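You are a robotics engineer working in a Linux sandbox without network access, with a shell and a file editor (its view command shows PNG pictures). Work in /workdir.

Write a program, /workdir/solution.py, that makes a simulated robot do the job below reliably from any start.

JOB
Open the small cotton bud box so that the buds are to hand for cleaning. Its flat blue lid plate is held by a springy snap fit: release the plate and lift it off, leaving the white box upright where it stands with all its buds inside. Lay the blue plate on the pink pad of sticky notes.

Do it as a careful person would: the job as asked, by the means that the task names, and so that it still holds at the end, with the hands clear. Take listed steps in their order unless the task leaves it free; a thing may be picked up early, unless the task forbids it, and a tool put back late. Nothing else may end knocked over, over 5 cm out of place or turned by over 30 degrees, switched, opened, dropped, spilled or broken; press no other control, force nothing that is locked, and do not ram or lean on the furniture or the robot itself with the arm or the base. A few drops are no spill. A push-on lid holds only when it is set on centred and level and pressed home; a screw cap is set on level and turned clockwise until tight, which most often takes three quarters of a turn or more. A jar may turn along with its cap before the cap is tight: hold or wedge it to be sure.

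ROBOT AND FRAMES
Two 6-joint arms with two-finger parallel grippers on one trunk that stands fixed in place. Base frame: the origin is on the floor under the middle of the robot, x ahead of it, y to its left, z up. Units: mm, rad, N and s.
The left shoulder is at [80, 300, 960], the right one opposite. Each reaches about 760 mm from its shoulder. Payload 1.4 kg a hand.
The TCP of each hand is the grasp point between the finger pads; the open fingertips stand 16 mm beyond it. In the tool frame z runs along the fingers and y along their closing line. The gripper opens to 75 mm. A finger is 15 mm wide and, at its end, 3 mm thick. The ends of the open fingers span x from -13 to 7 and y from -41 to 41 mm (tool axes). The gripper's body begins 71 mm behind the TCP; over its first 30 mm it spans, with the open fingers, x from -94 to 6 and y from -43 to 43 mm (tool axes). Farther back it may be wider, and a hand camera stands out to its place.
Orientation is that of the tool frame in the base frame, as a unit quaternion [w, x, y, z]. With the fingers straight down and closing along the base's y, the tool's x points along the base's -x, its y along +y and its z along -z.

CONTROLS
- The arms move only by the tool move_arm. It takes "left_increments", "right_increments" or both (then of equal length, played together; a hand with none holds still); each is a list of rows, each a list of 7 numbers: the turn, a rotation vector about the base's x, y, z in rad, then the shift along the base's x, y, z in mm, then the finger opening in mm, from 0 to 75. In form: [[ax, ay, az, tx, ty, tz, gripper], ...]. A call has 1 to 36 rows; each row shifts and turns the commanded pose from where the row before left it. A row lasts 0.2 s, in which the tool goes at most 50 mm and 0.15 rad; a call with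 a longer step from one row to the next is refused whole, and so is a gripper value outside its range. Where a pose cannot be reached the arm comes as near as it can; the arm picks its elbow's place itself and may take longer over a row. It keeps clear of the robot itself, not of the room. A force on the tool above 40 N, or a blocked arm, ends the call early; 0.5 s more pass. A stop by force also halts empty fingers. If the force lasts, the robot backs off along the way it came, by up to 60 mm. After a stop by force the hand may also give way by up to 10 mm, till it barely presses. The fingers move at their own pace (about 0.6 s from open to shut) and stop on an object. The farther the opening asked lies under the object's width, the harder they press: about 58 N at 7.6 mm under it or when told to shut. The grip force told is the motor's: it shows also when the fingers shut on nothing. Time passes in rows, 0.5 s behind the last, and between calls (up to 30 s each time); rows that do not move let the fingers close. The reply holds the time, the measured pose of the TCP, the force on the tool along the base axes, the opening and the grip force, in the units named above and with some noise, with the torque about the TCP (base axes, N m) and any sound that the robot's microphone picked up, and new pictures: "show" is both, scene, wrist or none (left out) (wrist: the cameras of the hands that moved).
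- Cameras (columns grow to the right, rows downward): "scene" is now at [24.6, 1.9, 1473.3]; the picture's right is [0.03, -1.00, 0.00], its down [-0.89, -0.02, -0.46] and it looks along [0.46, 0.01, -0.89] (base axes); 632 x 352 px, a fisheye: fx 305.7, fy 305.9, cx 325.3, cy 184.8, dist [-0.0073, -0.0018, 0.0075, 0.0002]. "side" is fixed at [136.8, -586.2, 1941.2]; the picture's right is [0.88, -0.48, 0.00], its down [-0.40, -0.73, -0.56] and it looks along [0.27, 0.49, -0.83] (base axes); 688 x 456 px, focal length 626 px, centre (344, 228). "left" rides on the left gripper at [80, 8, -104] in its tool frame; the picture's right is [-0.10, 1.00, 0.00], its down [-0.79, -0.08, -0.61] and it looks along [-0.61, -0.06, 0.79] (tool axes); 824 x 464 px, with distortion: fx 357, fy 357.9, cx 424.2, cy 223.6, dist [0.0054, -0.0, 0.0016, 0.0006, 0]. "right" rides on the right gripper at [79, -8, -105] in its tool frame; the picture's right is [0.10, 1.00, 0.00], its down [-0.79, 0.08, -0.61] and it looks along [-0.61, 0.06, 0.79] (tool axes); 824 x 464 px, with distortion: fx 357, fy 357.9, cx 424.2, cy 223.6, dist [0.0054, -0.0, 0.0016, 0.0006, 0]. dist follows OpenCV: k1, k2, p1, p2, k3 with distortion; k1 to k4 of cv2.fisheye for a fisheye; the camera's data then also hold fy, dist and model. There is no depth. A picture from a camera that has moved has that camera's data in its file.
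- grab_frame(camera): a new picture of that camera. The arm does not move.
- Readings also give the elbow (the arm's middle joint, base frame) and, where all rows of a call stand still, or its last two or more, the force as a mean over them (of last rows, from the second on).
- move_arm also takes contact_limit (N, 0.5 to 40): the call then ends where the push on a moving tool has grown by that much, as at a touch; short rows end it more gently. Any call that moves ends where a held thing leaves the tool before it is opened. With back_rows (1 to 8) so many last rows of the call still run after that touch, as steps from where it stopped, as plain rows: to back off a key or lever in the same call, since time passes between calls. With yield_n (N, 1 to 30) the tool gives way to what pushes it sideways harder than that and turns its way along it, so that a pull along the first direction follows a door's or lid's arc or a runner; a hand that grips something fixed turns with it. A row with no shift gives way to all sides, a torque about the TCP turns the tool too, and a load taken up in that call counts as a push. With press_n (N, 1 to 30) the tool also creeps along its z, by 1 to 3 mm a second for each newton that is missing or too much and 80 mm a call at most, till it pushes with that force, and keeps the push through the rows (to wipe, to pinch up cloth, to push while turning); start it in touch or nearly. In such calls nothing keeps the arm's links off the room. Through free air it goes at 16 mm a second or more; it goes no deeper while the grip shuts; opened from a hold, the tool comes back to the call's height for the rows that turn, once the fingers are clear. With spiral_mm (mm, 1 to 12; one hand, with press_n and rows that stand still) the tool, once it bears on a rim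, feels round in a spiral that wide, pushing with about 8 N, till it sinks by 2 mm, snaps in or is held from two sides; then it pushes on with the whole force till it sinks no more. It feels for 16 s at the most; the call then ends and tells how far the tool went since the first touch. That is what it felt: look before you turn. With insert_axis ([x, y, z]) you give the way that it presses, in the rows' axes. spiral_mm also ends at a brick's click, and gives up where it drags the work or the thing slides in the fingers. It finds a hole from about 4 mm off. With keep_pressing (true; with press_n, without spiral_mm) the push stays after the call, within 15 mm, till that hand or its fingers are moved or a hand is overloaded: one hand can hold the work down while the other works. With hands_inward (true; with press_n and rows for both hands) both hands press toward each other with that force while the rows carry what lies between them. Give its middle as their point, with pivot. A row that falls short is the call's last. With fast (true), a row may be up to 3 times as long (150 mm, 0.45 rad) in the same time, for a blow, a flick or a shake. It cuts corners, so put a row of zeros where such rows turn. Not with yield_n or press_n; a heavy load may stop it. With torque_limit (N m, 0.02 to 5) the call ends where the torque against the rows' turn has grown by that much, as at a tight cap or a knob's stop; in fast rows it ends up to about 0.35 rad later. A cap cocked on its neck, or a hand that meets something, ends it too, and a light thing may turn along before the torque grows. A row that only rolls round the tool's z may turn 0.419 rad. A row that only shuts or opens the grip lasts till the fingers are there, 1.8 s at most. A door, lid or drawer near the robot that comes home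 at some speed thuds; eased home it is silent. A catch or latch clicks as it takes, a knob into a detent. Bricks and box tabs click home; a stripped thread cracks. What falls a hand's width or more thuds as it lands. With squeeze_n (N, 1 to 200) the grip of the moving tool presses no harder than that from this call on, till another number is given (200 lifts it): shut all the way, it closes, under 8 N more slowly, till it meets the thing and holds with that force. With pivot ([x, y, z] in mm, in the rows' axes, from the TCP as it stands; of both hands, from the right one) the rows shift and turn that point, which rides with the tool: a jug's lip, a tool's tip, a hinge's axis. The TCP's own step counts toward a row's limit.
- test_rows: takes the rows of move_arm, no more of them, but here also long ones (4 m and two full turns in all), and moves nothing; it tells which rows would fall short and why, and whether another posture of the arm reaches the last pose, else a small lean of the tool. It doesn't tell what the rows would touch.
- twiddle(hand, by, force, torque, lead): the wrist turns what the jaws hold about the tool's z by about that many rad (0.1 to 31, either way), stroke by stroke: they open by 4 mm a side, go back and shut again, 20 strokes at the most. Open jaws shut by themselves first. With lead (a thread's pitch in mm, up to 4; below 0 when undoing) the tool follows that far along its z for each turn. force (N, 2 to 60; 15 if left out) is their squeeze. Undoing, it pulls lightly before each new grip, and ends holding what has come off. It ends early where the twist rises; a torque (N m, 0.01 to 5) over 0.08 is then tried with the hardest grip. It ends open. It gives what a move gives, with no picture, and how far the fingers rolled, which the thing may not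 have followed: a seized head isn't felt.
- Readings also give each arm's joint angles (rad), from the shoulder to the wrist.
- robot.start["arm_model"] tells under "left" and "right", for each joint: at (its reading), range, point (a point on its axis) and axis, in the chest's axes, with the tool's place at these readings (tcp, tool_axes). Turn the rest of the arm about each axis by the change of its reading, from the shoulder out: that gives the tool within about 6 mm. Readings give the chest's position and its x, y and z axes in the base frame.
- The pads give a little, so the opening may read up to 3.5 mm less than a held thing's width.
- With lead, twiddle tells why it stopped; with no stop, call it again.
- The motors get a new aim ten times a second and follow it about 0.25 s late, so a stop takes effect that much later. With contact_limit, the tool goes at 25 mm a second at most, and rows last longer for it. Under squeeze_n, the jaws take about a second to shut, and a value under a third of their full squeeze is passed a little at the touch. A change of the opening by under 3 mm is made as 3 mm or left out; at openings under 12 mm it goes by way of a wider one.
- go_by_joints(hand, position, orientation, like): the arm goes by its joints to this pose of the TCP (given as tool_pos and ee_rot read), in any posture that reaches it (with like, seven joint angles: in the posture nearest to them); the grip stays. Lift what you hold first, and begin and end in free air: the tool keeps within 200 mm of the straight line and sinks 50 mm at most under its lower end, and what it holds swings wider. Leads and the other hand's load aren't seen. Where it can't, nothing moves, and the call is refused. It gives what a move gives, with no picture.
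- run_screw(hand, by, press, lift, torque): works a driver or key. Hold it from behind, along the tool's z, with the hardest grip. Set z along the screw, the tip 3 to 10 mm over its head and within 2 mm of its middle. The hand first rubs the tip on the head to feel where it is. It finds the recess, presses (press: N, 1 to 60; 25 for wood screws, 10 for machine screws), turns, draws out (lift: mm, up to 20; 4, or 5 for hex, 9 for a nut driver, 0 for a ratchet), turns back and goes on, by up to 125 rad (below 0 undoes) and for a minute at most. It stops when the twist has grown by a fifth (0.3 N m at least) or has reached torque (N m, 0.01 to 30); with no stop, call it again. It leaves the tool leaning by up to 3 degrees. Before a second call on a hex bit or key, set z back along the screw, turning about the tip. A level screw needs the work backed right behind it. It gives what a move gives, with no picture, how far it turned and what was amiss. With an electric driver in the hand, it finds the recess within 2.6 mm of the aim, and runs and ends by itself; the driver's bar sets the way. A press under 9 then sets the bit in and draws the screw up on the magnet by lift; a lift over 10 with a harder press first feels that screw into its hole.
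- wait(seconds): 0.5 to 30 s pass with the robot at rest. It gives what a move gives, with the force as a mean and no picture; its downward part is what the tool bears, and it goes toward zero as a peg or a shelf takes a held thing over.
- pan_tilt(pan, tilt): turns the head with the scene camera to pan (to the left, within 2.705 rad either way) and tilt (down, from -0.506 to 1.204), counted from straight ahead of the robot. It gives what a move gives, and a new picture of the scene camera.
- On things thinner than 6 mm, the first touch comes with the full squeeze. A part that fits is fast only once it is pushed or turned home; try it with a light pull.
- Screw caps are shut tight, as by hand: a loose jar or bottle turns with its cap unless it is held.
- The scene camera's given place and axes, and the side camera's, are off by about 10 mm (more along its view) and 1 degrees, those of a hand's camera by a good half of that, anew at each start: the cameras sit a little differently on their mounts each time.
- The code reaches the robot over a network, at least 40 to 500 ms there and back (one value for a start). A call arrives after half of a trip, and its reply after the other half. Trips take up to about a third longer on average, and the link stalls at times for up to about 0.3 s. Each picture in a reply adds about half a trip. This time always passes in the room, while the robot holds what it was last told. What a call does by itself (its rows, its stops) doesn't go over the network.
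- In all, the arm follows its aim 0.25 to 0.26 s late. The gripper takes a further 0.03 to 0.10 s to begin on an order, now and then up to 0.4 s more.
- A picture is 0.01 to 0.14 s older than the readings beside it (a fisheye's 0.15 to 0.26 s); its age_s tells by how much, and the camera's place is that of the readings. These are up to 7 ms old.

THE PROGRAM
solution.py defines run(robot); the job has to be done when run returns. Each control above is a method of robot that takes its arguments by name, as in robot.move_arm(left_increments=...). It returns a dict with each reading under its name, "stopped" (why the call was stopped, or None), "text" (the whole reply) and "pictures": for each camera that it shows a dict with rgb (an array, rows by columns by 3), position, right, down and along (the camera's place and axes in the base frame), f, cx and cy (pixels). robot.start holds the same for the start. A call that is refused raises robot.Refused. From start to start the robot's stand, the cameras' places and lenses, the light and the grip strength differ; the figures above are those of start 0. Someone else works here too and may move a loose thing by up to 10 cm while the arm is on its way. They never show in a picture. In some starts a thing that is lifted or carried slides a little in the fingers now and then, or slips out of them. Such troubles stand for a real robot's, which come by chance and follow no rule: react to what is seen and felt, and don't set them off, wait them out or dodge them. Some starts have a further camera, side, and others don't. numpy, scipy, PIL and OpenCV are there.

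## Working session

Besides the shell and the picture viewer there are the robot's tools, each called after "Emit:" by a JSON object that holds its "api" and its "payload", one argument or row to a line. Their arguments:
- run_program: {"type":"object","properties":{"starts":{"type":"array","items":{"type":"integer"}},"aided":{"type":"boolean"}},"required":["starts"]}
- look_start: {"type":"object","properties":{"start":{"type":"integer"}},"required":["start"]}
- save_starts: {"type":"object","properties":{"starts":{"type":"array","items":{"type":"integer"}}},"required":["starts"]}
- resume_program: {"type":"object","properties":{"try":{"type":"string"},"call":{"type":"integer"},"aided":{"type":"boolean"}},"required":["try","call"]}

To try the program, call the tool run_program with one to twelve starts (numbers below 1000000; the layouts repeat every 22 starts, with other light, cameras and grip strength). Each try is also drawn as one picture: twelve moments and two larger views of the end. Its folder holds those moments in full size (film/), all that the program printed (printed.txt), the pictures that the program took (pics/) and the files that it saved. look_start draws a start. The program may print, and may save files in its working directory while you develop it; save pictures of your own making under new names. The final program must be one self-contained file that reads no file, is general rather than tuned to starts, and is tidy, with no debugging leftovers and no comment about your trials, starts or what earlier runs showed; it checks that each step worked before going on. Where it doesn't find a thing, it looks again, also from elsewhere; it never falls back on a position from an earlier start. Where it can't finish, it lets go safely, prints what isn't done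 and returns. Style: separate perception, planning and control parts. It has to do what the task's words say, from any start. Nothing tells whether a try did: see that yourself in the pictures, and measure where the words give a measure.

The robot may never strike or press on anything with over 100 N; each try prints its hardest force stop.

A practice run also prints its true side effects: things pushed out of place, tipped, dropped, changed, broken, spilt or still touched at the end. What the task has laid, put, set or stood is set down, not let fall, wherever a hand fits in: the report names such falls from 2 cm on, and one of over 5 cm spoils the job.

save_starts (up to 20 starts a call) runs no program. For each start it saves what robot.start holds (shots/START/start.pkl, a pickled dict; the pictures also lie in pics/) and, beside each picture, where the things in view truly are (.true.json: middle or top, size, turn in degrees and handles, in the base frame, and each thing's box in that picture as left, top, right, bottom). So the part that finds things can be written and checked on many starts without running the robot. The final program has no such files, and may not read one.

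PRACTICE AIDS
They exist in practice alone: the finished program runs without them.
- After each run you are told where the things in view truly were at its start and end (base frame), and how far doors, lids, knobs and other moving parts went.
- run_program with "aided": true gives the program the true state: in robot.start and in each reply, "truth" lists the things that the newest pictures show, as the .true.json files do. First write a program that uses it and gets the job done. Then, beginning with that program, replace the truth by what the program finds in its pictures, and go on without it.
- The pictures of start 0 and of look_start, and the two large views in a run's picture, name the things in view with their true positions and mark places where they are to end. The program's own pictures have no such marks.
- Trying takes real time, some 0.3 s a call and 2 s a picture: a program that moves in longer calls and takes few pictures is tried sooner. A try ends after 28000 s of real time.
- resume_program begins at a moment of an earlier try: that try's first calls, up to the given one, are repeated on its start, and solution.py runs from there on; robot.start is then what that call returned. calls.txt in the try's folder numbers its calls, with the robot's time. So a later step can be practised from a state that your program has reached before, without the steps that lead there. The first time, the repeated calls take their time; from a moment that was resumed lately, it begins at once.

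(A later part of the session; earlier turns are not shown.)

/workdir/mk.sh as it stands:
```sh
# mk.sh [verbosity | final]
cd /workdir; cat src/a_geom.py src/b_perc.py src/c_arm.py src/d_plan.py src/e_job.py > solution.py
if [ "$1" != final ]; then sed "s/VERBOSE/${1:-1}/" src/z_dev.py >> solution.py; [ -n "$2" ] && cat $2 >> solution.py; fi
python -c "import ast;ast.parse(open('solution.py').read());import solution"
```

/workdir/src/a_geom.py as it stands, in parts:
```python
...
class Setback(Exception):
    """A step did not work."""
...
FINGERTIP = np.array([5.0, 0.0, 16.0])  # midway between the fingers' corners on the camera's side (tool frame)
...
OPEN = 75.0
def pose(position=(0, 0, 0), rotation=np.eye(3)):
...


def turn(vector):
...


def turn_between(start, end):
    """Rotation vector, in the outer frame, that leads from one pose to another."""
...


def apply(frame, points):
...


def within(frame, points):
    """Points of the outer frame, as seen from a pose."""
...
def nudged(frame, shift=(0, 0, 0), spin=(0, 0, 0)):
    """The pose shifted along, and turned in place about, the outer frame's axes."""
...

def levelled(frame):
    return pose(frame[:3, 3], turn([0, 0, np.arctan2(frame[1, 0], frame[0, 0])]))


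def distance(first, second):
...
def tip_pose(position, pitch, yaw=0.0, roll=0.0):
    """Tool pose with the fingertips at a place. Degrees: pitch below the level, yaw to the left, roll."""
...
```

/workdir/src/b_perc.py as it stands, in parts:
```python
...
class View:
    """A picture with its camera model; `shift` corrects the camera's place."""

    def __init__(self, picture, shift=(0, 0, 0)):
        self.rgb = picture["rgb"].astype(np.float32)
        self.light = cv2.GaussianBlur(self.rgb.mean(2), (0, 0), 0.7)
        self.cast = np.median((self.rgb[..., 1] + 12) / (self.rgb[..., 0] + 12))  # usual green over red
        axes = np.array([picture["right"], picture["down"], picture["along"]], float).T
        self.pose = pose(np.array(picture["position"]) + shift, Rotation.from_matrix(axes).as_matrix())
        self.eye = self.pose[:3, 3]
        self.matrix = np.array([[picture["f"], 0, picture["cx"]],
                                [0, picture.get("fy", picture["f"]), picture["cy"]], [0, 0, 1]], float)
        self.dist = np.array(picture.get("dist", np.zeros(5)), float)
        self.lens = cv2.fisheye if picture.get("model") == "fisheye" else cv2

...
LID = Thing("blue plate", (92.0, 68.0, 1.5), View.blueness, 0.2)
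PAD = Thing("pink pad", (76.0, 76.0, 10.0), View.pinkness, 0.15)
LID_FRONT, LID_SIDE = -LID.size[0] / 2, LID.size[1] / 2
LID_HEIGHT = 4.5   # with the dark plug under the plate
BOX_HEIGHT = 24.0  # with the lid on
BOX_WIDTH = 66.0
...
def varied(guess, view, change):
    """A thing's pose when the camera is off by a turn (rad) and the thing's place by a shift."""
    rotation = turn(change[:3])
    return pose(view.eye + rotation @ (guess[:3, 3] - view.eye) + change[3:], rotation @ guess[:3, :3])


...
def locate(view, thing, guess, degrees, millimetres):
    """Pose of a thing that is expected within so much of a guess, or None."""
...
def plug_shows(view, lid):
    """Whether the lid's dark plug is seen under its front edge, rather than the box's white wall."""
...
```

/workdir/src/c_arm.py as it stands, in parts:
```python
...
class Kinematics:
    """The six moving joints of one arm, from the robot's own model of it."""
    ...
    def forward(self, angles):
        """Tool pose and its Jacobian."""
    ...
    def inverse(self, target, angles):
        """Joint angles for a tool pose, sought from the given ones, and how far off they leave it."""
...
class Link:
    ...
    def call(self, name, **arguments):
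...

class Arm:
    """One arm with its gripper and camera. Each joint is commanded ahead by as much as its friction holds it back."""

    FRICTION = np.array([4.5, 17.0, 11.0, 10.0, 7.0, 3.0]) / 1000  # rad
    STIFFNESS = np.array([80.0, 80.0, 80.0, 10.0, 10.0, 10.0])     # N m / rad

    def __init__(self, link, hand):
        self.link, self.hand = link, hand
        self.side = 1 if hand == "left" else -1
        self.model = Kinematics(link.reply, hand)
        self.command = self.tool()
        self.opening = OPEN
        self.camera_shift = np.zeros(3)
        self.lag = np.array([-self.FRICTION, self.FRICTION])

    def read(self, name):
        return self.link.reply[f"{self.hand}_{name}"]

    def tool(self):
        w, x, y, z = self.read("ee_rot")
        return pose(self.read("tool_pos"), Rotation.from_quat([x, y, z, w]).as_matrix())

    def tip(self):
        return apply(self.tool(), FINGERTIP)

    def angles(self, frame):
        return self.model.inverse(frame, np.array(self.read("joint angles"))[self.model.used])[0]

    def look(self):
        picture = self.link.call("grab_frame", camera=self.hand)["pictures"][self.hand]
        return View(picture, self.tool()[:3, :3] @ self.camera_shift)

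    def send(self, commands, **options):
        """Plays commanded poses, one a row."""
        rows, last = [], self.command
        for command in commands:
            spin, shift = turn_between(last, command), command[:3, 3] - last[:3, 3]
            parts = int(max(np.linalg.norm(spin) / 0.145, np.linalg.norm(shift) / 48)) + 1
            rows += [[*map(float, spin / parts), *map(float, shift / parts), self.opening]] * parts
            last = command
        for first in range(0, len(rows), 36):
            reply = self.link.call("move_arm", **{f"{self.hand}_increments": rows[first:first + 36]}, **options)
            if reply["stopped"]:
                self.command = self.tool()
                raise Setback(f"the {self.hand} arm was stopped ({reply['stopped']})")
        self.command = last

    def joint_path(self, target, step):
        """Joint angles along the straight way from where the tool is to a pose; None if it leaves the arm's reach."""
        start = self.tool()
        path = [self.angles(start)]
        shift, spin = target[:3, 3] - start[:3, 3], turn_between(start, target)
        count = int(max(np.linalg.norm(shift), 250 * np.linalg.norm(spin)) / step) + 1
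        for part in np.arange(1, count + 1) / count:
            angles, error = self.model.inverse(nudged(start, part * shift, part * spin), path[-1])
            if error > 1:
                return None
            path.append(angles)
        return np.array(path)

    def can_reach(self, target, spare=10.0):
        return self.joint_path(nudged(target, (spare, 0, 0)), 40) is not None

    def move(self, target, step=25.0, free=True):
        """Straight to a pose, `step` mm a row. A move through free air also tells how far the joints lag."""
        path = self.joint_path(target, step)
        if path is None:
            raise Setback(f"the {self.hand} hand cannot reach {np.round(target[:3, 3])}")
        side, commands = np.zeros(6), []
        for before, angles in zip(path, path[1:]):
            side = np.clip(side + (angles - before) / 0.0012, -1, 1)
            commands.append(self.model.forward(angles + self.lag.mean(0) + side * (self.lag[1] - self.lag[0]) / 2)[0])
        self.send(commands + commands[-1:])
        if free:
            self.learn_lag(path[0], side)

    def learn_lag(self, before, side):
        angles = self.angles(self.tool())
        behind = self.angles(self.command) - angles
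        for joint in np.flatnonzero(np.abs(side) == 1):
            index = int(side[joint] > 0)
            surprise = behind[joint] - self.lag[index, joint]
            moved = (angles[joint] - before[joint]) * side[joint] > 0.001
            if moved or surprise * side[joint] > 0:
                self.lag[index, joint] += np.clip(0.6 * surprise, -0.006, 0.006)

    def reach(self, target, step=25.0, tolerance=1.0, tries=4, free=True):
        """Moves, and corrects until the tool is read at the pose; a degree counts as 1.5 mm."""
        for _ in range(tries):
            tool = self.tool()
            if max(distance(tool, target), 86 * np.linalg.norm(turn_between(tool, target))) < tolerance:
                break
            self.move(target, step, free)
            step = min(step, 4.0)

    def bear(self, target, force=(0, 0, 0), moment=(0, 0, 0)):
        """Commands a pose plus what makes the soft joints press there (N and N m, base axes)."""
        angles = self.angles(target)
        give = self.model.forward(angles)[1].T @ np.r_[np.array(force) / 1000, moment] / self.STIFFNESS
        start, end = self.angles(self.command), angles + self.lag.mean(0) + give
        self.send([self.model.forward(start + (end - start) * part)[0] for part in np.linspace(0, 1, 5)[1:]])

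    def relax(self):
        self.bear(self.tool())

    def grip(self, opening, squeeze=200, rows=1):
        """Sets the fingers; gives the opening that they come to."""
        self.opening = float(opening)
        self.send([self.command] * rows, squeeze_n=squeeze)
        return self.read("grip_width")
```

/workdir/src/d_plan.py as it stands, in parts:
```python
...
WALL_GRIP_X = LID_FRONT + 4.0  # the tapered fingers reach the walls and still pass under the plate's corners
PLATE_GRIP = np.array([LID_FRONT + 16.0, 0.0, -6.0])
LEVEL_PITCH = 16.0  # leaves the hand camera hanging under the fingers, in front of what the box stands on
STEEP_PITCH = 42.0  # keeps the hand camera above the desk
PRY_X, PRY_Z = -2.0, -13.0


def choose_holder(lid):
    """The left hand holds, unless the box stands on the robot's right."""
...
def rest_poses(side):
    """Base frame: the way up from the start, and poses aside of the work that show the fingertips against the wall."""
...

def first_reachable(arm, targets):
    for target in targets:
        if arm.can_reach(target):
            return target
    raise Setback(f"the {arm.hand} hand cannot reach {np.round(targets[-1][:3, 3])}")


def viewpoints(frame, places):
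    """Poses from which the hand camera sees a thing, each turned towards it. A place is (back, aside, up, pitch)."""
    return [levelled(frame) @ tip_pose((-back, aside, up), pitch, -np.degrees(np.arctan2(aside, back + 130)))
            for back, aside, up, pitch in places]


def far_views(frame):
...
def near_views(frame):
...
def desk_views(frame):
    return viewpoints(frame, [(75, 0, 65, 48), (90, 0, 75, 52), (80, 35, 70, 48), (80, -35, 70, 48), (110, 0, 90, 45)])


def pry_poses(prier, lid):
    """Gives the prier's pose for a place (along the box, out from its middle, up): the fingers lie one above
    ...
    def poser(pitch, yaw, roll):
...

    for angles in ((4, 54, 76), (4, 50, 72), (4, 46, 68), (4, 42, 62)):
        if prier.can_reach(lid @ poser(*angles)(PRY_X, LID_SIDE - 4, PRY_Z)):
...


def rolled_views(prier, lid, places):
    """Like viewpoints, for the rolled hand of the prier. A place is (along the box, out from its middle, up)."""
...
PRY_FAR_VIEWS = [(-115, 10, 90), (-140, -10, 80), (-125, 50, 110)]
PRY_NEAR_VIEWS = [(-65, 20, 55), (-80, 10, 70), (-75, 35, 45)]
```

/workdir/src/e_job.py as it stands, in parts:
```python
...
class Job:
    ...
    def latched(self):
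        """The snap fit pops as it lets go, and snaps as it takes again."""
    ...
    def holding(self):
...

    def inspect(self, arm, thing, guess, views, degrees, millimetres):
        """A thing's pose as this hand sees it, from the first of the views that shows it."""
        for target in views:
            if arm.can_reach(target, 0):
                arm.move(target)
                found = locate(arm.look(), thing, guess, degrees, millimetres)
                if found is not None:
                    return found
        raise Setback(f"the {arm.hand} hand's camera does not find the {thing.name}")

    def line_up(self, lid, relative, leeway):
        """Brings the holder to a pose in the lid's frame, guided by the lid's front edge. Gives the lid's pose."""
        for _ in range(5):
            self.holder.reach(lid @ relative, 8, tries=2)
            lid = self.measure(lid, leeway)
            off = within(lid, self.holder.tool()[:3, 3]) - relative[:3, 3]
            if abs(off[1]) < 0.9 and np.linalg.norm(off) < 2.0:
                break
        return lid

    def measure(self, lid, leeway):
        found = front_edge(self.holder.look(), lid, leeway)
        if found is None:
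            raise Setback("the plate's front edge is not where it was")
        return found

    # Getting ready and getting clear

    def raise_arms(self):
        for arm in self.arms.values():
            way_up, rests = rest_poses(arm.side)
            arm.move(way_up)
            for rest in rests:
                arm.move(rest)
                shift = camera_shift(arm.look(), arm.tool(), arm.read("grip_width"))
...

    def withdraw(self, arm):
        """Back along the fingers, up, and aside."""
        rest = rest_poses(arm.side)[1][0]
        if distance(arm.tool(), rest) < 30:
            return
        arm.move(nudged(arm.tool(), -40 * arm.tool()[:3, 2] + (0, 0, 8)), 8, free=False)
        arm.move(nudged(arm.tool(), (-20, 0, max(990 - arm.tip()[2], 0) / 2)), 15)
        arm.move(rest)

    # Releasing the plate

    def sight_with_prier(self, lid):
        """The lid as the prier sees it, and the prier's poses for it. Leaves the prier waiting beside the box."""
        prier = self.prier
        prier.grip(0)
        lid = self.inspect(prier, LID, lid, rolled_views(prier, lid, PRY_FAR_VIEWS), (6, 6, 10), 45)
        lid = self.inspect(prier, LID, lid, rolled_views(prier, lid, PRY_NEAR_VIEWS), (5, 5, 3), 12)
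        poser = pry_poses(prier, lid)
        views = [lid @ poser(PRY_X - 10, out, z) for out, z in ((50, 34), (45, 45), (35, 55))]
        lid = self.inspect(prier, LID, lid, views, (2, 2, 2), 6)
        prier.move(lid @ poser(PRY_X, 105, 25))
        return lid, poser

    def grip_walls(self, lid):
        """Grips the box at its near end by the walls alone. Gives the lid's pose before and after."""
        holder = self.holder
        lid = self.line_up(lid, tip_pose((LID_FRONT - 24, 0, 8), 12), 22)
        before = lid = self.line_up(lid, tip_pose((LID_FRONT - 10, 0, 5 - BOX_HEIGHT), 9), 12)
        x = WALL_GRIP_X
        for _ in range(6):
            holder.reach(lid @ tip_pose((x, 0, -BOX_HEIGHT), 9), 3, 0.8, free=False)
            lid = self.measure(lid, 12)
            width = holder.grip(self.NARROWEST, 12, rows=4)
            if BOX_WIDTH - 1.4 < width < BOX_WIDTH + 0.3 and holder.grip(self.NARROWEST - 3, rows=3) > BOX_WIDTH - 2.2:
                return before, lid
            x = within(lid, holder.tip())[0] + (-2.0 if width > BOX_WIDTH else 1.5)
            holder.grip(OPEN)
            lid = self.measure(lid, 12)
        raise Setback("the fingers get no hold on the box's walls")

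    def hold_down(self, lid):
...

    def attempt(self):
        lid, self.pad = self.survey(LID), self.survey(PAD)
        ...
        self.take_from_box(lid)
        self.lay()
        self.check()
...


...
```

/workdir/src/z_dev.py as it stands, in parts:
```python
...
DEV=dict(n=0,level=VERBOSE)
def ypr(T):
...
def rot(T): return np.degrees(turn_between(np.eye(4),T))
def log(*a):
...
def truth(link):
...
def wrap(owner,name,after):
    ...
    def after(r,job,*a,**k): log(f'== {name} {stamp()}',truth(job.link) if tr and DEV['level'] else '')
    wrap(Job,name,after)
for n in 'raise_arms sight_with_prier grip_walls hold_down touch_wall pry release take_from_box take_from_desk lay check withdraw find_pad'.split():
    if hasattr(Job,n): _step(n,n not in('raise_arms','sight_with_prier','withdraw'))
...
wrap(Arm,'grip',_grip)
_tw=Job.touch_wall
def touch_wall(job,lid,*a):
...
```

View /workdir/m0.png

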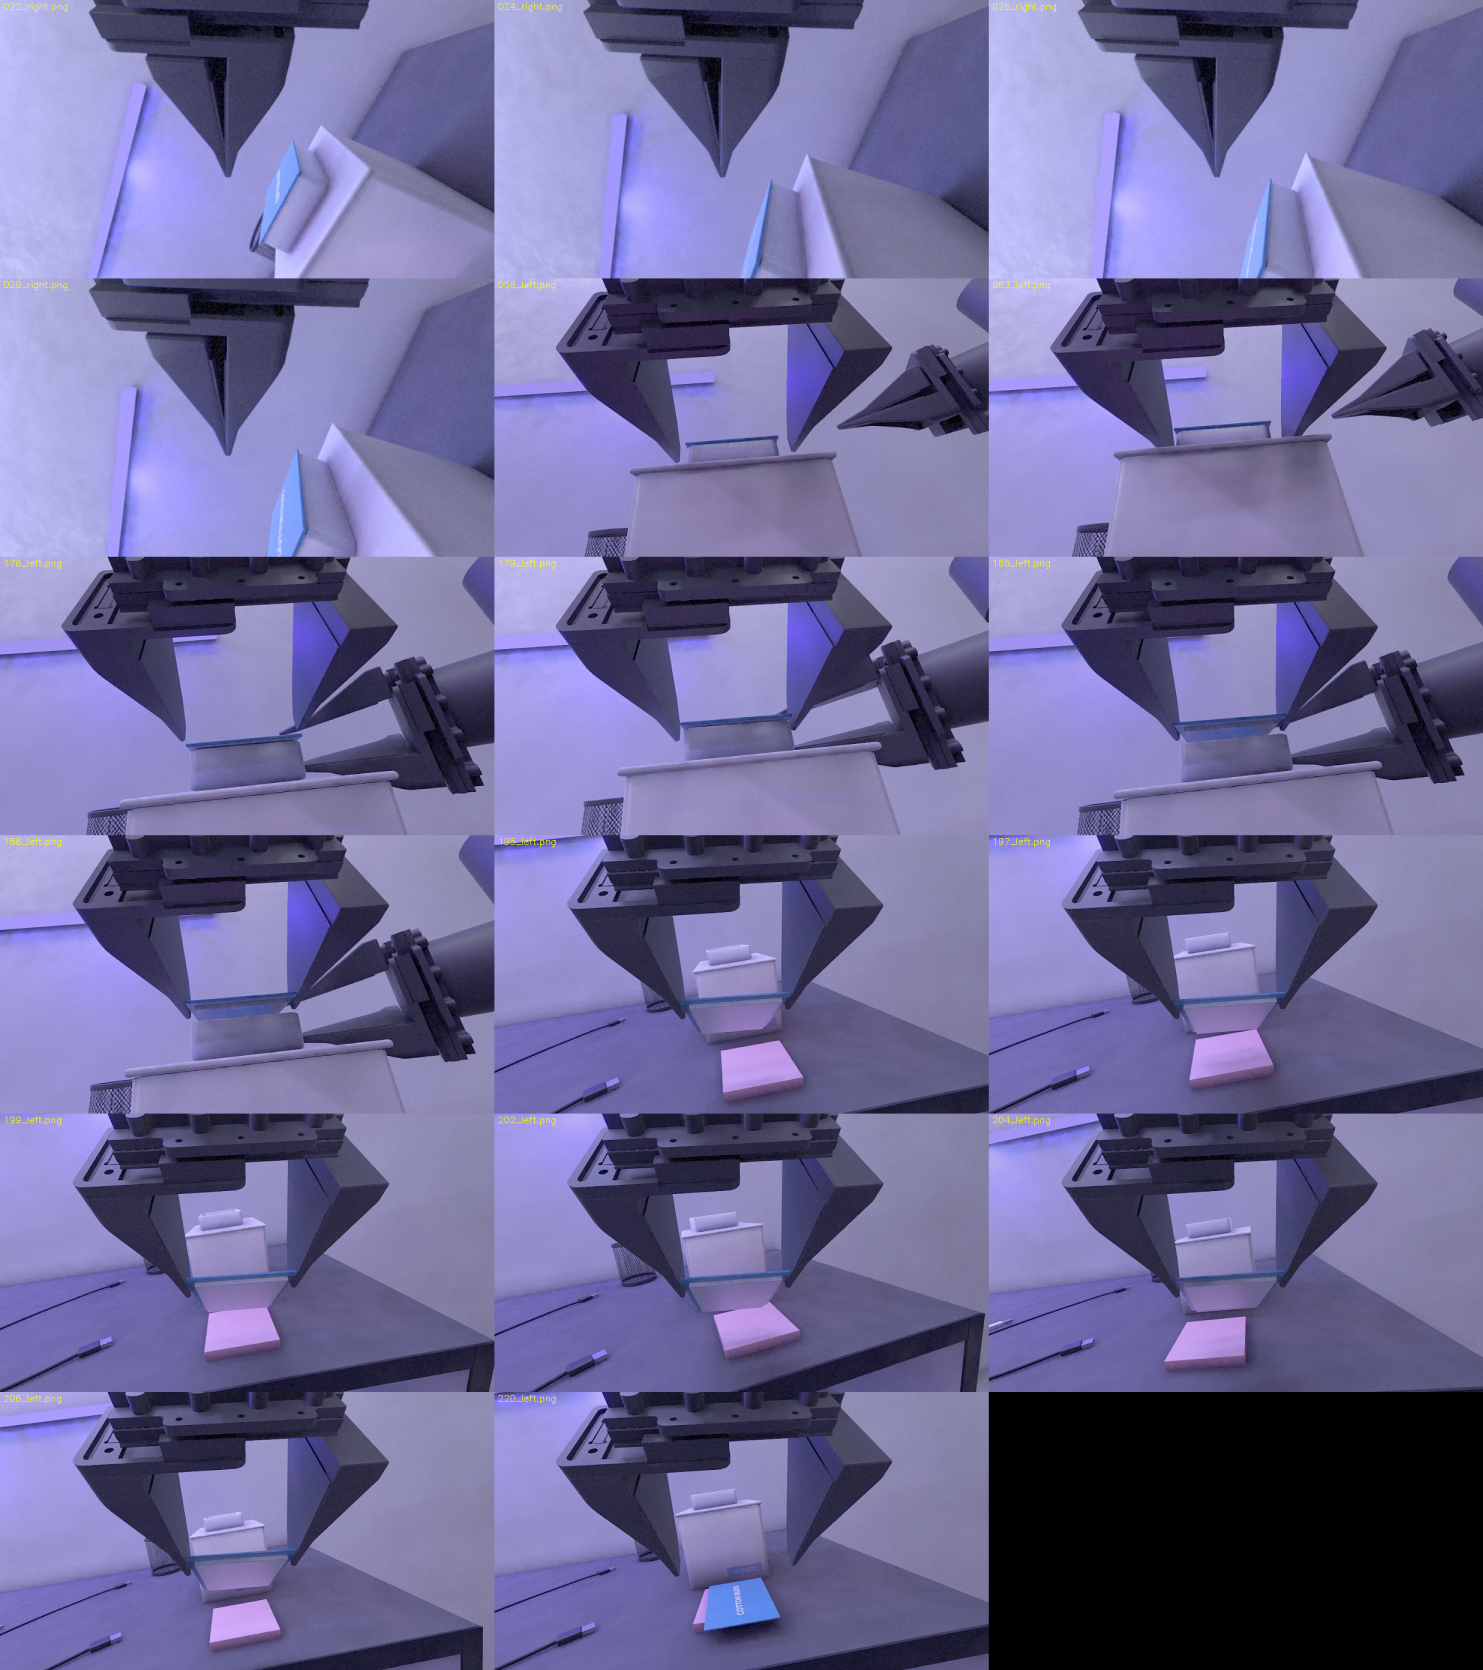

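```bash
cd /workdir; python - <<'E'
def sub(f,a,b):
    s=open(f).read(); assert s.count(a)==1,(f,a,s.count(a)); open(f,'w').write(s.replace(a,b))
sub('src/a_geom.py','''def levelled(frame):''','''def swung(frame, rotation, centre):
    """The pose turned about a point of the outer frame."""
    return pose(centre + rotation @ (frame[:3, 3] - centre), rotation @ frame[:3, :3])


def levelled(frame):''')
sub('src/b_perc.py','''`shift` corrects the camera's place."""

    def __init__(self, picture, shift=(0, 0, 0)):''','''`correction` leads from the camera's given pose to its true one."""

    def __init__(self, picture, correction=np.eye(4)):''')
sub('src/b_perc.py','''pose(np.array(picture["position"]) + shift, Rotation''','''correction @ pose(picture["position"], Rotation''')
sub('src/b_perc.py','''    rotation = turn(change[:3])
    return pose(view.eye + rotation @ (guess[:3, 3] - view.eye) + change[3:], rotation @ guess[:3, :3])
''','''    return nudged(swung(guess, turn(change[:3]), view.eye), change[3:])
''')
s=open('src/c_arm.py').read()
s=s[:s.index('class Arm:')]+'''class Arm:
    """One arm with its gripper and camera.

    Each joint is commanded ahead by as much as its friction holds it back. The hand lies a few degrees from
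    how it is read; `skew` holds that turn. Poses given to and by the methods are the hand's true ones.
    """

    FRICTION = np.array([4.5, 17.0, 11.0, 10.0, 7.0, 3.0]) / 1000  # rad
    STIFFNESS = np.array([80.0, 80.0, 80.0, 10.0, 10.0, 10.0])     # N m / rad

    def __init__(self, link, hand):
        self.link, self.hand = link, hand
        self.side = 1 if hand == "left" else -1
        self.model = Kinematics(link.reply, hand)
        self.command = self.reading()
        self.opening = OPEN
        self.camera_shift = np.zeros(3)
        self.skew = np.eye(3)
        self.lag = np.array([-self.FRICTION, self.FRICTION])

    def read(self, name):
        return self.link.reply[f"{self.hand}_{name}"]

    def reading(self):
        w, x, y, z = self.read("ee_rot")
        return pose(self.read("tool_pos"), Rotation.from_quat([x, y, z, w]).as_matrix())

    def tip(self):
        return apply(self.reading(), FINGERTIP)

    def tool(self):
        return swung(self.reading(), self.skew, self.tip())

    def as_read(self, frame):
        return swung(frame, self.skew.T, apply(frame, FINGERTIP))

    def angles(self, reading):
        return self.model.inverse(reading, np.array(self.read("joint angles"))[self.model.used])[0]

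    def look(self):
        picture = self.link.call("grab_frame", camera=self.hand)["pictures"][self.hand]
        return View(picture, self.tool() @ pose(self.camera_shift) @ np.linalg.inv(self.reading()))

    def level_by(self, frame):
        """Learns the skew from a level thing that was just seen at this pose. Gives the thing's true pose."""
        rotation = levelled(frame)[:3, :3] @ frame[:3, :3].T
        self.skew = rotation @ self.skew
        return swung(frame, rotation, self.tip())

    def send(self, commands, **options):
        """Plays commanded poses, one a row."""
        rows, last = [], self.command
        for command in commands:
            spin, shift = turn_between(last, command), command[:3, 3] - last[:3, 3]
            parts = int(max(np.linalg.norm(spin) / 0.145, np.linalg.norm(shift) / 48)) + 1
            rows += [[*map(float, spin / parts), *map(float, shift / parts), self.opening]] * parts
            last = command
        for first in range(0, len(rows), 36):
            reply = self.link.call("move_arm", **{f"{self.hand}_increments": rows[first:first + 36]}, **options)
            if reply["stopped"]:
                self.command = self.reading()
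                raise Setback(f"the {self.hand} arm was stopped ({reply['stopped']})")
        self.command = last

    def joint_path(self, target, step):
        """Joint angles along the straight way from where the tool is to a pose; None if it leaves the arm's reach."""
        start, target = self.reading(), self.as_read(target)
        path = [self.angles(start)]
        shift, spin = target[:3, 3] - start[:3, 3], turn_between(start, target)
        count = int(max(np.linalg.norm(shift), 250 * np.linalg.norm(spin)) / step) + 1
        for part in np.arange(1, count + 1) / count:
            angles, error = self.model.inverse(nudged(start, part * shift, part * spin), path[-1])
            if error > 1:
                return None
            path.append(angles)
        return np.array(path)

    def can_reach(self, target, spare=10.0):
        return self.joint_path(nudged(target, (spare, 0, 0)), 40) is not None

    def move(self, target, step=25.0, learn=False):
        """Straight to a pose, `step` mm a row. A move through free air can also tell how far the joints lag."""
        path = self.joint_path(target, step)
        if path is None:
            raise Setback(f"the {self.hand} hand cannot reach {np.round(target[:3, 3])}")
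        side, commands = np.zeros(6), []
        for before, angles in zip(path, path[1:]):
            side = np.clip(side + (angles - before) / 0.0012, -1, 1)
            commands.append(self.model.forward(angles + self.lag.mean(0) + side * (self.lag[1] - self.lag[0]) / 2)[0])
        self.send(commands + commands[-1:])
        if learn:
            angles = self.angles(self.reading())
            behind = self.angles(self.command) - angles
            for joint in np.flatnonzero((np.abs(side) == 1) & ((angles - path[0]) * side > 0.005)):
                index = int(side[joint] > 0)
                self.lag[index, joint] += np.clip(0.6 * (behind[joint] - self.lag[index, joint]), -0.006, 0.006)

    def slide(self, shift, step):
        """Shifts the command as it stands, so that a stroke goes on with the same lag and play in the joints."""
        count = int(np.linalg.norm(shift) / step) + 1
        self.send([nudged(self.command, np.multiply(shift, min(row / count, 1))) for row in range(1, count + 2)])

    def bear(self, target, force=(0, 0, 0), moment=(0, 0, 0)):
        """Commands a pose plus what makes the soft joints press there (N and N m, base axes)."""
        angles = self.angles(self.as_read(target))
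        give = self.model.forward(angles)[1].T @ np.r_[np.array(force) / 1000, moment] / self.STIFFNESS
        start, end = self.angles(self.command), angles + self.lag.mean(0) + give
        self.send([self.model.forward(start + (end - start) * part)[0] for part in np.linspace(0, 1, 5)[1:]])

    def grip(self, opening, squeeze=200, rows=1):
        """Sets the fingers; gives the opening that they come to."""
        self.opening = float(opening)
        self.send([self.command] * rows, squeeze_n=squeeze)
        return self.read("grip_width")


'''
open('src/c_arm.py','w').write(s)

s=open('src/d_plan.py').read()
a,b=s.index('def first_reachable'),s.index('def viewpoints')
s=s[:a]+s[b:]
s=s.replace('''    return viewpoints(frame, [(75, 0, 65, 48), (90, 0, 75, 52), (80, 35, 70, 48), (80, -35, 70, 48), (110, 0, 90, 45)])
''','''    return viewpoints(frame, [(100, 0, 100, 46), (95, 0, 115, 48), (95, 35, 105, 46), (95, -35, 105, 46), (130, 0, 120, 44)])
''')
s=s.replace('((4, 54, 76), (4, 50, 72), (4, 46, 68), (4, 42, 62))','PRY_ANGLES')
s=s.replace('PRY_X, PRY_Z = -2.0, -13.0\n','PRY_X, PRY_Z = -2.0, -13.0\nPRY_ANGLES = [(2, 54, 78), (2, 50, 76), (2, 46, 74), (2, 42, 70)]  # pitch, yaw and roll\nPRELOAD = 2.5  # N\n')
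open('src/d_plan.py','w').write(s)

s=open('src/e_job.py').read()
a,b=s.index('    def inspect'),s.index('    def measure')
s=s[:a]+'''    def inspect(self, arm, thing, guess, views, degrees, millimetres):
        """A level thing's pose as this hand sees it, from the first of the views that shows it."""
        for target in views:
            if arm.can_reach(target, 0):
                arm.move(target, learn=True)
                found = locate(arm.look(), thing, guess, degrees, millimetres)
                if found is not None:
                    return arm.level_by(found)
        raise Setback(f"the {arm.hand} hand's camera does not find the {thing.name}")

    def approach(self, lid, pitch, start, check, end):
        """Brings the holder's open fingers round the lid's near end. Gives the lid's pose as last seen.

        The stroke from `start` to `check` is repeated, with a better aim each time, until the camera shows it
        to be true; only then does it go on to `end`. Coming always the same way, the joints' play does no harm.
        """
        holder, aim = self.holder, np.zeros(3)
        for _ in range(5):
            holder.move(lid @ tip_pose(start + aim, pitch), 10)
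            holder.move(lid @ tip_pose(check + aim, pitch), 4)
            aim = aim + check - within(lid, holder.tip())
            seen = self.measure(lid, 12)
            rolled = np.linalg.norm(turn_between(lid, seen)) > np.radians(2.5)
            lid, off = seen, within(seen, holder.tip()) - check
            if abs(off[1]) < 1.0 and np.linalg.norm(off) < 2.5 and not rolled:
                break
        if abs(off[1]) > 2.5:
            raise Setback("the fingers cannot be centred on the plate")
        holder.slide(lid[:3, :3] @ (np.subtract(end, check) - off * (1, 0, 1)), 2.5)
        return self.measure(lid, 8)

'''+s[b:]
a,b=s.index('    def withdraw'),s.index('    def attempt')
s=s[:a]+'''    def withdraw(self, arm):
        """Back along the fingers, up, and aside."""
        rest = rest_poses(arm.side)[1][0]
        if distance(arm.reading(), rest) < 40:
            return
        arm.move(nudged(arm.tool(), -40 * arm.tool()[:3, 2] + (0, 0, 8)), 8)
        arm.move(nudged(arm.tool(), (-20, 0, max(990 - arm.tip()[2], 0) / 2)), 15)
        arm.move(rest)

    # Releasing the plate

    def sight_with_prier(self, lid):
        """The lid as the prier sees it, and the prier's poses for it. Leaves the prier waiting beside the box."""
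        prier = self.prier
        prier.grip(0)
        lid = self.inspect(prier, LID, lid, rolled_views(prier, lid, PRY_FAR_VIEWS), (6, 6, 10), 45)
        poser = pry_poses(prier, lid)
        lid = self.inspect(prier, LID, lid, [lid @ poser(*place) for place in PRY_NEAR_VIEWS], (2, 2, 3), 12)
        poser = pry_poses(prier, lid)
        prier.move(lid @ poser(PRY_X, 105, 25), learn=True)
        return lid, poser

    def grip_walls(self, lid):
        """Grips the box at its near end by the walls alone. Gives the lid's pose before and after."""
        holder = self.holder
        holder.move(lid @ tip_pose((LID_FRONT - 26, 0, 2), 10), 12, learn=True)
        before = lid = self.measure(lid, 20)
        x = WALL_GRIP_X
        for _ in range(5):
            lid = self.approach(lid, 9, *wall_stroke(x))
            x = within(lid, holder.tip())[0]
            width = holder.grip(self.NARROWEST, 12, rows=4)
            if BOX_WIDTH - 1.4 < width < BOX_WIDTH + 0.3 and holder.grip(self.NARROWEST - 3, rows=3) > BOX_WIDTH - 2.2:
                return before, lid
            x += -2.0 if width > BOX_WIDTH else 1.5
            holder.grip(OPEN)
            lid = self.measure(lid, 12)
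        raise Setback("the fingers get no hold on the box's walls")

    def brace(self, lid, held, at_wall, preload):
        """The holder leans the box on its support, most of all on the pried side; the hands press against each other."""
        inward, ahead = -self.prier.side * lid[:3, 1], -self.prier.side * lid[:3, 0]
        self.prier.bear(at_wall, preload / 2 * inward)
        self.holder.bear(nudged(held, spin=np.radians(1) * ahead), (0, 0, -4) - preload * inward, 0.16 * ahead)
        self.prier.bear(at_wall, preload * inward)

    def ease(self, lid):
        inward = -self.prier.side * lid[:3, 1]
        self.prier.bear(self.prier.tool(), PRELOAD / 2 * inward)
        self.holder.bear(self.holder.tool())
        self.prier.bear(self.prier.tool())

    def pry(self, lid, poser):
        """Opens the prier's fingers under the brim until the plate pops and stands propped up."""
        prier, held = self.prier, self.holder.tool()
        prier.move(lid @ poser(PRY_X, 70, 8), 15, learn=True)
        for preload in (PRELOAD, PRELOAD + 1, PRELOAD + 2):
            prier.move(lid @ poser(PRY_X, LID_SIDE + 10, PRY_Z), 5)
            at_wall = lid @ poser(PRY_X, LID_SIDE - 1, PRY_Z)
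            prier.move(at_wall, 3)
            self.brace(lid, held, at_wall, preload)
            for opening in (5, 9, 13, 17, 21):
                prier.grip(opening)
                if not self.latched():
                    prier.grip(opening + 4)
                    prier.grip(opening + 8)
                    self.ease(lid)
                    return
            self.ease(lid)
            prier.move(lid @ poser(PRY_X, LID_SIDE + 18, PRY_Z + 8), 4)
            prier.grip(0)
        raise Setback("the snap fit does not let go")

    def release(self, lid):
        """Frees the plate and lets go of the box. Gives the pose of the plate, which rests on the prier."""
        prier_lid, poser = self.sight_with_prier(lid)
        lid = self.inspect(self.holder, LID, prier_lid, far_views(prier_lid), (6, 6, 6), 25)
        lid = self.inspect(self.holder, LID, lid, near_views(lid), (2, 2, 3), 10)
        before, lid = self.grip_walls(lid)
        self.pry(prier_lid @ pose(within(before, lid[:3, 3]) * (1, 1, 0)), poser)
        self.holder.grip(OPEN)
        self.holder.move(nudged(self.holder.tool(), lid[:3, :3] @ (-18, 0, 4)), 4)
        return lid

    # Moving the plate

    def take_from_box(self, lid):
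        """Takes the loose plate by its edges and lifts it, making sure that the box stays behind."""
        holder = self.holder
        holder.move(lid @ tip_pose((LID_FRONT - 20, 0, 26), LEVEL_PITCH), 10, learn=True)
        lid = self.approach(self.measure(lid, 25), LEVEL_PITCH, *PLATE_STROKE)
        holder.grip(self.NARROWEST, 14, rows=4)
        if not self.holding():
            raise Setback("the fingers missed the plate")
        gripped = holder.tool()
        holder.move(nudged(gripped, (0, 0, 16)), 3)
        held = holder.tool() @ np.linalg.inv(gripped) @ lid
        if not plug_shows(holder.look(), self.measure(held, 15)):
            holder.move(gripped, 3)
            self.link.sounds.append("snap")
            raise Setback("the box came along with the plate")
        holder.move(levelled(lid) @ tip_pose(PLATE_GRIP + (0, 0, 35), LEVEL_PITCH), 6)
        self.withdraw(self.prier)
        holder.move(levelled(lid) @ tip_pose((-170, 0, 25), LEVEL_PITCH + 8), 15)

    def lay(self, grip_pitch):
        """Lowers the plate onto the pad; in the light grip it tips level about its far end as that lands."""
        holder = self.holder
        self.pad = pad = self.inspect(holder, PAD, self.pad, desk_views(self.pad), (5, 5, 10), 45)
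        self.pad = pad = self.inspect(holder, PAD, pad, desk_views(pad), (2, 2, 3), 10)
        if not self.holding():
            raise Setback("the plate slipped out of the fingers")
        pitch = max(grip_pitch, STEEP_PITCH)
        arc = landing_arc(pitch - grip_pitch)
        holder.move(pad @ tip_pose(arc[0] + (0, 0, 30), pitch), 12, learn=True)
        holder.move(pad @ tip_pose(arc[0] + (0, 0, 10), pitch), 5)
        for place in arc:
            holder.slide(apply(pad, place) - holder.tip(), 4)
        holder.grip(OPEN, rows=2)
        holder.move(nudged(holder.tool(), pad[:3, :3] @ (-20, 0, 22)), 5)

    def check(self):
        lid = self.inspect(self.holder, LID, self.pad @ pose((0, 0, LID_HEIGHT)), desk_views(self.pad), (3, 3, 6), 15)
        if np.abs(within(self.pad, lid[:3, 3]) - (0, 0, LID_HEIGHT)).max() > 16:
            raise Setback("the plate does not lie on the pad")

'''+s[b:]
s=s.replace("self.lay()","self.lay(LEVEL_PITCH)")
s=s.replace('''            arm.move(way_up)
            for rest in rests:
                arm.move(rest)''','''            arm.move(way_up, learn=True)
            for rest in rests:
                arm.move(rest, learn=True)''')
open('src/e_job.py','w').write(s)
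s=open('src/d_plan.py').read()
s=s.replace('''PRY_NEAR_VIEWS = [(-65, 20, 55), (-80, 10, 70), (-75, 35, 45)]
''','''PRY_NEAR_VIEWS = [(-55, 20, 60), (-70, 10, 70), (-80, 30, 60)]
PLATE_STROKE = [PLATE_GRIP + back for back in ((-32, 0, 32), (-11, 0, 11), (0, 0, 0))]


def wall_stroke(x):
    """Start, check and end of the way to the grip on the walls, which ends on the box's support."""
    return np.array([(LID_FRONT - 30, 0, 10 - BOX_HEIGHT), (LID_FRONT - 5, 0, 2.5 - BOX_HEIGHT), (x, 0, -0.5 - BOX_HEIGHT)])


def landing_arc(tilt):
    """The way down to the pad for a plate that hangs nose down by so many degrees, so that its far end does not slide."""
    reach = PAD.size[0] / 2 - PLATE_GRIP[0] + 5
    angles = np.radians(np.linspace(tilt + 4, 0, 4))
    return np.column_stack([PLATE_GRIP[0] + reach * (1 - np.cos(angles)), 0 * angles, reach * np.sin(angles) - 1])
''')
open('src/d_plan.py','w').write(s)
s=open('src/z_dev.py').read()
s=s[:s.index('_tw=Job.touch_wall')]
s=s.replace('hold_down touch_wall pry','brace ease pry')
s+='''def _bear(r,arm,*a):
    log(f"    bear {arm.hand} tip {arm.tip()} cmd {apply(arm.command,FINGERTIP)-arm.tip()} {np.degrees(turn_between(arm.reading(),arm.command))}",truth(arm.link) if DEV['level']>2 else '')
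wrap(Arm,'bear',_bear)
wrap(Arm,'slide',lambda r,arm,shift,step: log(f"    slide {shift} -> {arm.tip()}"))
wrap(Arm,'level_by',lambda r,arm,f: log(f"    -> {r[:3,3]} skew {arm.hand} {rot(pose(rotation=arm.skew))}"))
wrap(None,'pry_poses',lambda r,arm,lid: log('  pry angles',ypr(r(0,0,0))))
'''
open('src/z_dev.py','w').write(s)
E
cat > lg.sh <<'E'
# lg.sh run_dir [grep pattern]
grep -E "${2:-.}" runs/$1/log.txt | sed -E 's/ \| pad \[5[38]0, [27]0, 805\] y0 t0//; s/tub \[[67][38]0, [27]0, 853\] y0 t0 \| //; s/ +/ /g; s/\[ /[/g'
E
sh mk.sh 3
```

```text
(no output)
```

Emit:
{"api": "run_program", "payload": {
  "starts": [0,1,2],
  "aided": true
}}

```text
start 0: the program ran to its end; ended at 124 s after 119 calls; force stops 0; side effects: none; picture: runs/028_start0/film.png
truly, at the start (base frame, mm): cotton bud box middle [680.0, 70.0, 921.0], turned 0.0 degrees; black USB plug middle [543.0, 243.0, 804.0], turned -59.0 degrees; black USB lead middle [568.0, 411.0, 802.0]; sticky notes middle [530.0, 70.0, 805.0], turned 0.0 degrees; second white USB plug middle [644.0, 489.0, 804.0], turned -23.0 degrees; white USB lead middle [524.0, 605.0, 809.0]; toner tub lid middle [680.0, 70.0, 907.0], turned 0.0 degrees; cotton bud box lid middle [680.0, 70.0, 932.0], turned 0.0 degrees; beige toner tub middle [680.0, 70.0, 853.0], turned 0.0 degrees; inspection lamp middle [600.0, 623.0, 955.0], turned 20.0 degrees; second black USB plug middle [786.0, 334.0, 804.0], turned -42.0 degrees; dark grey laptop middle [564.0, 280.0, 521.0], turned -90.0 degrees; black laptop lid middle [568.0, 242.0, 510.0], turned to -0.0 degrees (shut 0.0, open 135.0); black laptop middle [568.0, 242.0, 497.0], turned -91.0 degrees
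truly, at the end (base frame, mm): cotton bud box middle [683.0, 74.0, 921.0], turned 0.0 degrees; cotton bud middle [683.0, 97.0, 916.0], turned 1.0 degrees; cotton bud middle [682.0, 88.0, 916.0], turned 0.0 degrees; cotton bud middle [681.0, 78.0, 916.0], turned -1.0 degrees; cotton bud middle [683.0, 70.0, 916.0], turned 1.0 degrees; toner tub lid middle [680.0, 70.0, 907.0], turned 0.0 degrees; cotton bud middle [683.0, 61.0, 916.0], turned 0.0 degrees; black USB plug middle [543.0, 243.0, 804.0], turned -59.0 degrees; beige toner tub middle [680.0, 70.0, 853.0], turned 0.0 degrees; cotton bud box lid middle [535.0, 70.0, 812.0], turned -1.0 degrees; sticky notes middle [530.0, 71.0, 805.0], turned 0.0 degrees; black USB lead middle [568.0, 411.0, 802.0]; second black USB plug middle [786.0, 334.0, 804.0], turned -42.0 degrees; pen pot middle [860.0, 250.0, 849.0], turned 0.0 degrees; second white USB plug middle [644.0, 489.0, 804.0], turned -23.0 degrees; inspection lamp middle [600.0, 623.0, 955.0], turned 20.0 degrees
truly, parts that move: black laptop lid turns from 0 (shut) to 135 (open) degrees: -0 at the start, -0 to -0 on the way, -0 at the end

start 1: the program ran to its end; ended at 30 s after 27 calls; force stops 0; side effects: none; picture: runs/028_start1/film.png
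truly, at the start (base frame, mm): cotton bud box middle [730.0, 20.0, 921.0], turned 0.0 degrees; black USB plug middle [593.0, 193.0, 804.0], turned -59.0 degrees; black USB lead middle [618.0, 361.0, 802.0]; inspection lamp switch middle [580.0, 540.0, 822.0], turned to 0.0 degrees (shut 0.0, open 14.0); white USB lead middle [574.0, 555.0, 809.0]; second white USB plug middle [694.0, 439.0, 804.0], turned -23.0 degrees; sticky notes middle [580.0, 20.0, 805.0], turned 0.0 degrees; inspection lamp middle [650.0, 573.0, 955.0], turned 20.0 degrees; dark grey laptop lid middle [715.0, 229.0, 627.0], turned to 92.0 degrees (shut 0.0, open 135.0); dark grey laptop middle [614.0, 230.0, 521.0], turned -90.0 degrees; toner tub lid middle [730.0, 20.0, 907.0], turned 0.0 degrees; cotton bud box lid middle [730.0, 20.0, 932.0], turned 0.0 degrees; beige toner tub middle [730.0, 20.0, 853.0], turned 0.0 degrees; second black USB plug middle [836.0, 284.0, 804.0], turned -42.0 degrees
truly, at the end (base frame, mm): cotton bud box middle [730.0, 20.0, 921.0], turned 0.0 degrees; cotton bud box lid middle [730.0, 20.0, 932.0], turned 0.0 degrees; toner tub lid middle [730.0, 20.0, 907.0], turned 0.0 degrees; beige toner tub middle [730.0, 20.0, 853.0], turned 0.0 degrees; sticky notes middle [580.0, 20.0, 805.0], turned 0.0 degrees; black USB plug middle [593.0, 193.0, 804.0], turned -59.0 degrees; pen pot middle [910.0, 200.0, 849.0], turned 0.0 degrees; second black USB plug middle [836.0, 284.0, 804.0], turned -42.0 degrees; black USB lead middle [618.0, 361.0, 802.0]
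truly, parts that move: inspection lamp switch turns from 0 (shut) to 14 (open) degrees: 0 at the start, 0 to 0 on the way, 0 at the end; dark grey laptop lid turns from 0 (shut) to 135 (open) degrees: 92 at the start, 92 to 92 on the way, 92 at the end
the plate's front edge is not where it was

start 2: the program ran to its end; ended at 42 s after 37 calls; force stops 0; side effects: none; picture: runs/028_start2/film.png
truly, at the start (base frame, mm): cotton bud box middle [680.0, 20.0, 921.0], turned 0.0 degrees; black USB plug middle [543.0, 193.0, 804.0], turned -59.0 degrees; black USB lead middle [568.0, 361.0, 802.0]; inspection lamp switch middle [530.0, 540.0, 822.0], turned to 0.0 degrees (shut 0.0, open 14.0); second white USB plug middle [644.0, 439.0, 804.0], turned -23.0 degrees; white USB lead middle [524.0, 555.0, 809.0]; sticky notes middle [530.0, 20.0, 805.0], turned 0.0 degrees; inspection lamp middle [600.0, 573.0, 955.0], turned 20.0 degrees; second black USB plug middle [786.0, 284.0, 804.0], turned -42.0 degrees; toner tub lid middle [680.0, 20.0, 907.0], turned 0.0 degrees; beige toner tub middle [680.0, 20.0, 853.0], turned 0.0 degrees; cotton bud box lid middle [680.0, 20.0, 932.0], turned 0.0 degrees; dark grey laptop middle [564.0, 230.0, 521.0], turned -90.0 degrees; black laptop lid middle [568.0, 192.0, 510.0], turned to -0.0 degrees (shut 0.0, open 135.0); black laptop middle [568.0, 192.0, 497.0], turned -91.0 degrees
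truly, at the end (base frame, mm): cotton bud box middle [680.0, 20.0, 921.0], turned 0.0 degrees; cotton bud box lid middle [680.0, 20.0, 932.0], turned 0.0 degrees; toner tub lid middle [680.0, 20.0, 907.0], turned 0.0 degrees; beige toner tub middle [680.0, 20.0, 853.0], turned 0.0 degrees; sticky notes middle [530.0, 20.0, 805.0], turned 0.0 degrees; pen pot middle [860.0, 200.0, 849.0], turned 0.0 degrees; second black USB plug middle [786.0, 284.0, 804.0], turned -42.0 degrees; black USB lead middle [568.0, 361.0, 802.0]; glue gun middle [632.0, -79.0, 505.0], turned 0.0 degrees; second white USB plug middle [644.0, 439.0, 804.0], turned -23.0 degrees; black laptop lid middle [568.0, 192.0, 510.0], turned to -0.0 degrees (shut 0.0, open 135.0)
truly, parts that move: inspection lamp switch turns from 0 (shut) to 14 (open) degrees: 0 at the start, 0 to 0 on the way, 0 at the end; black laptop lid turns from 0 (shut) to 135 (open) degrees: -0 at the start, -0 to -0 on the way, -0 at the end
the plate's front edge is not where it was
```

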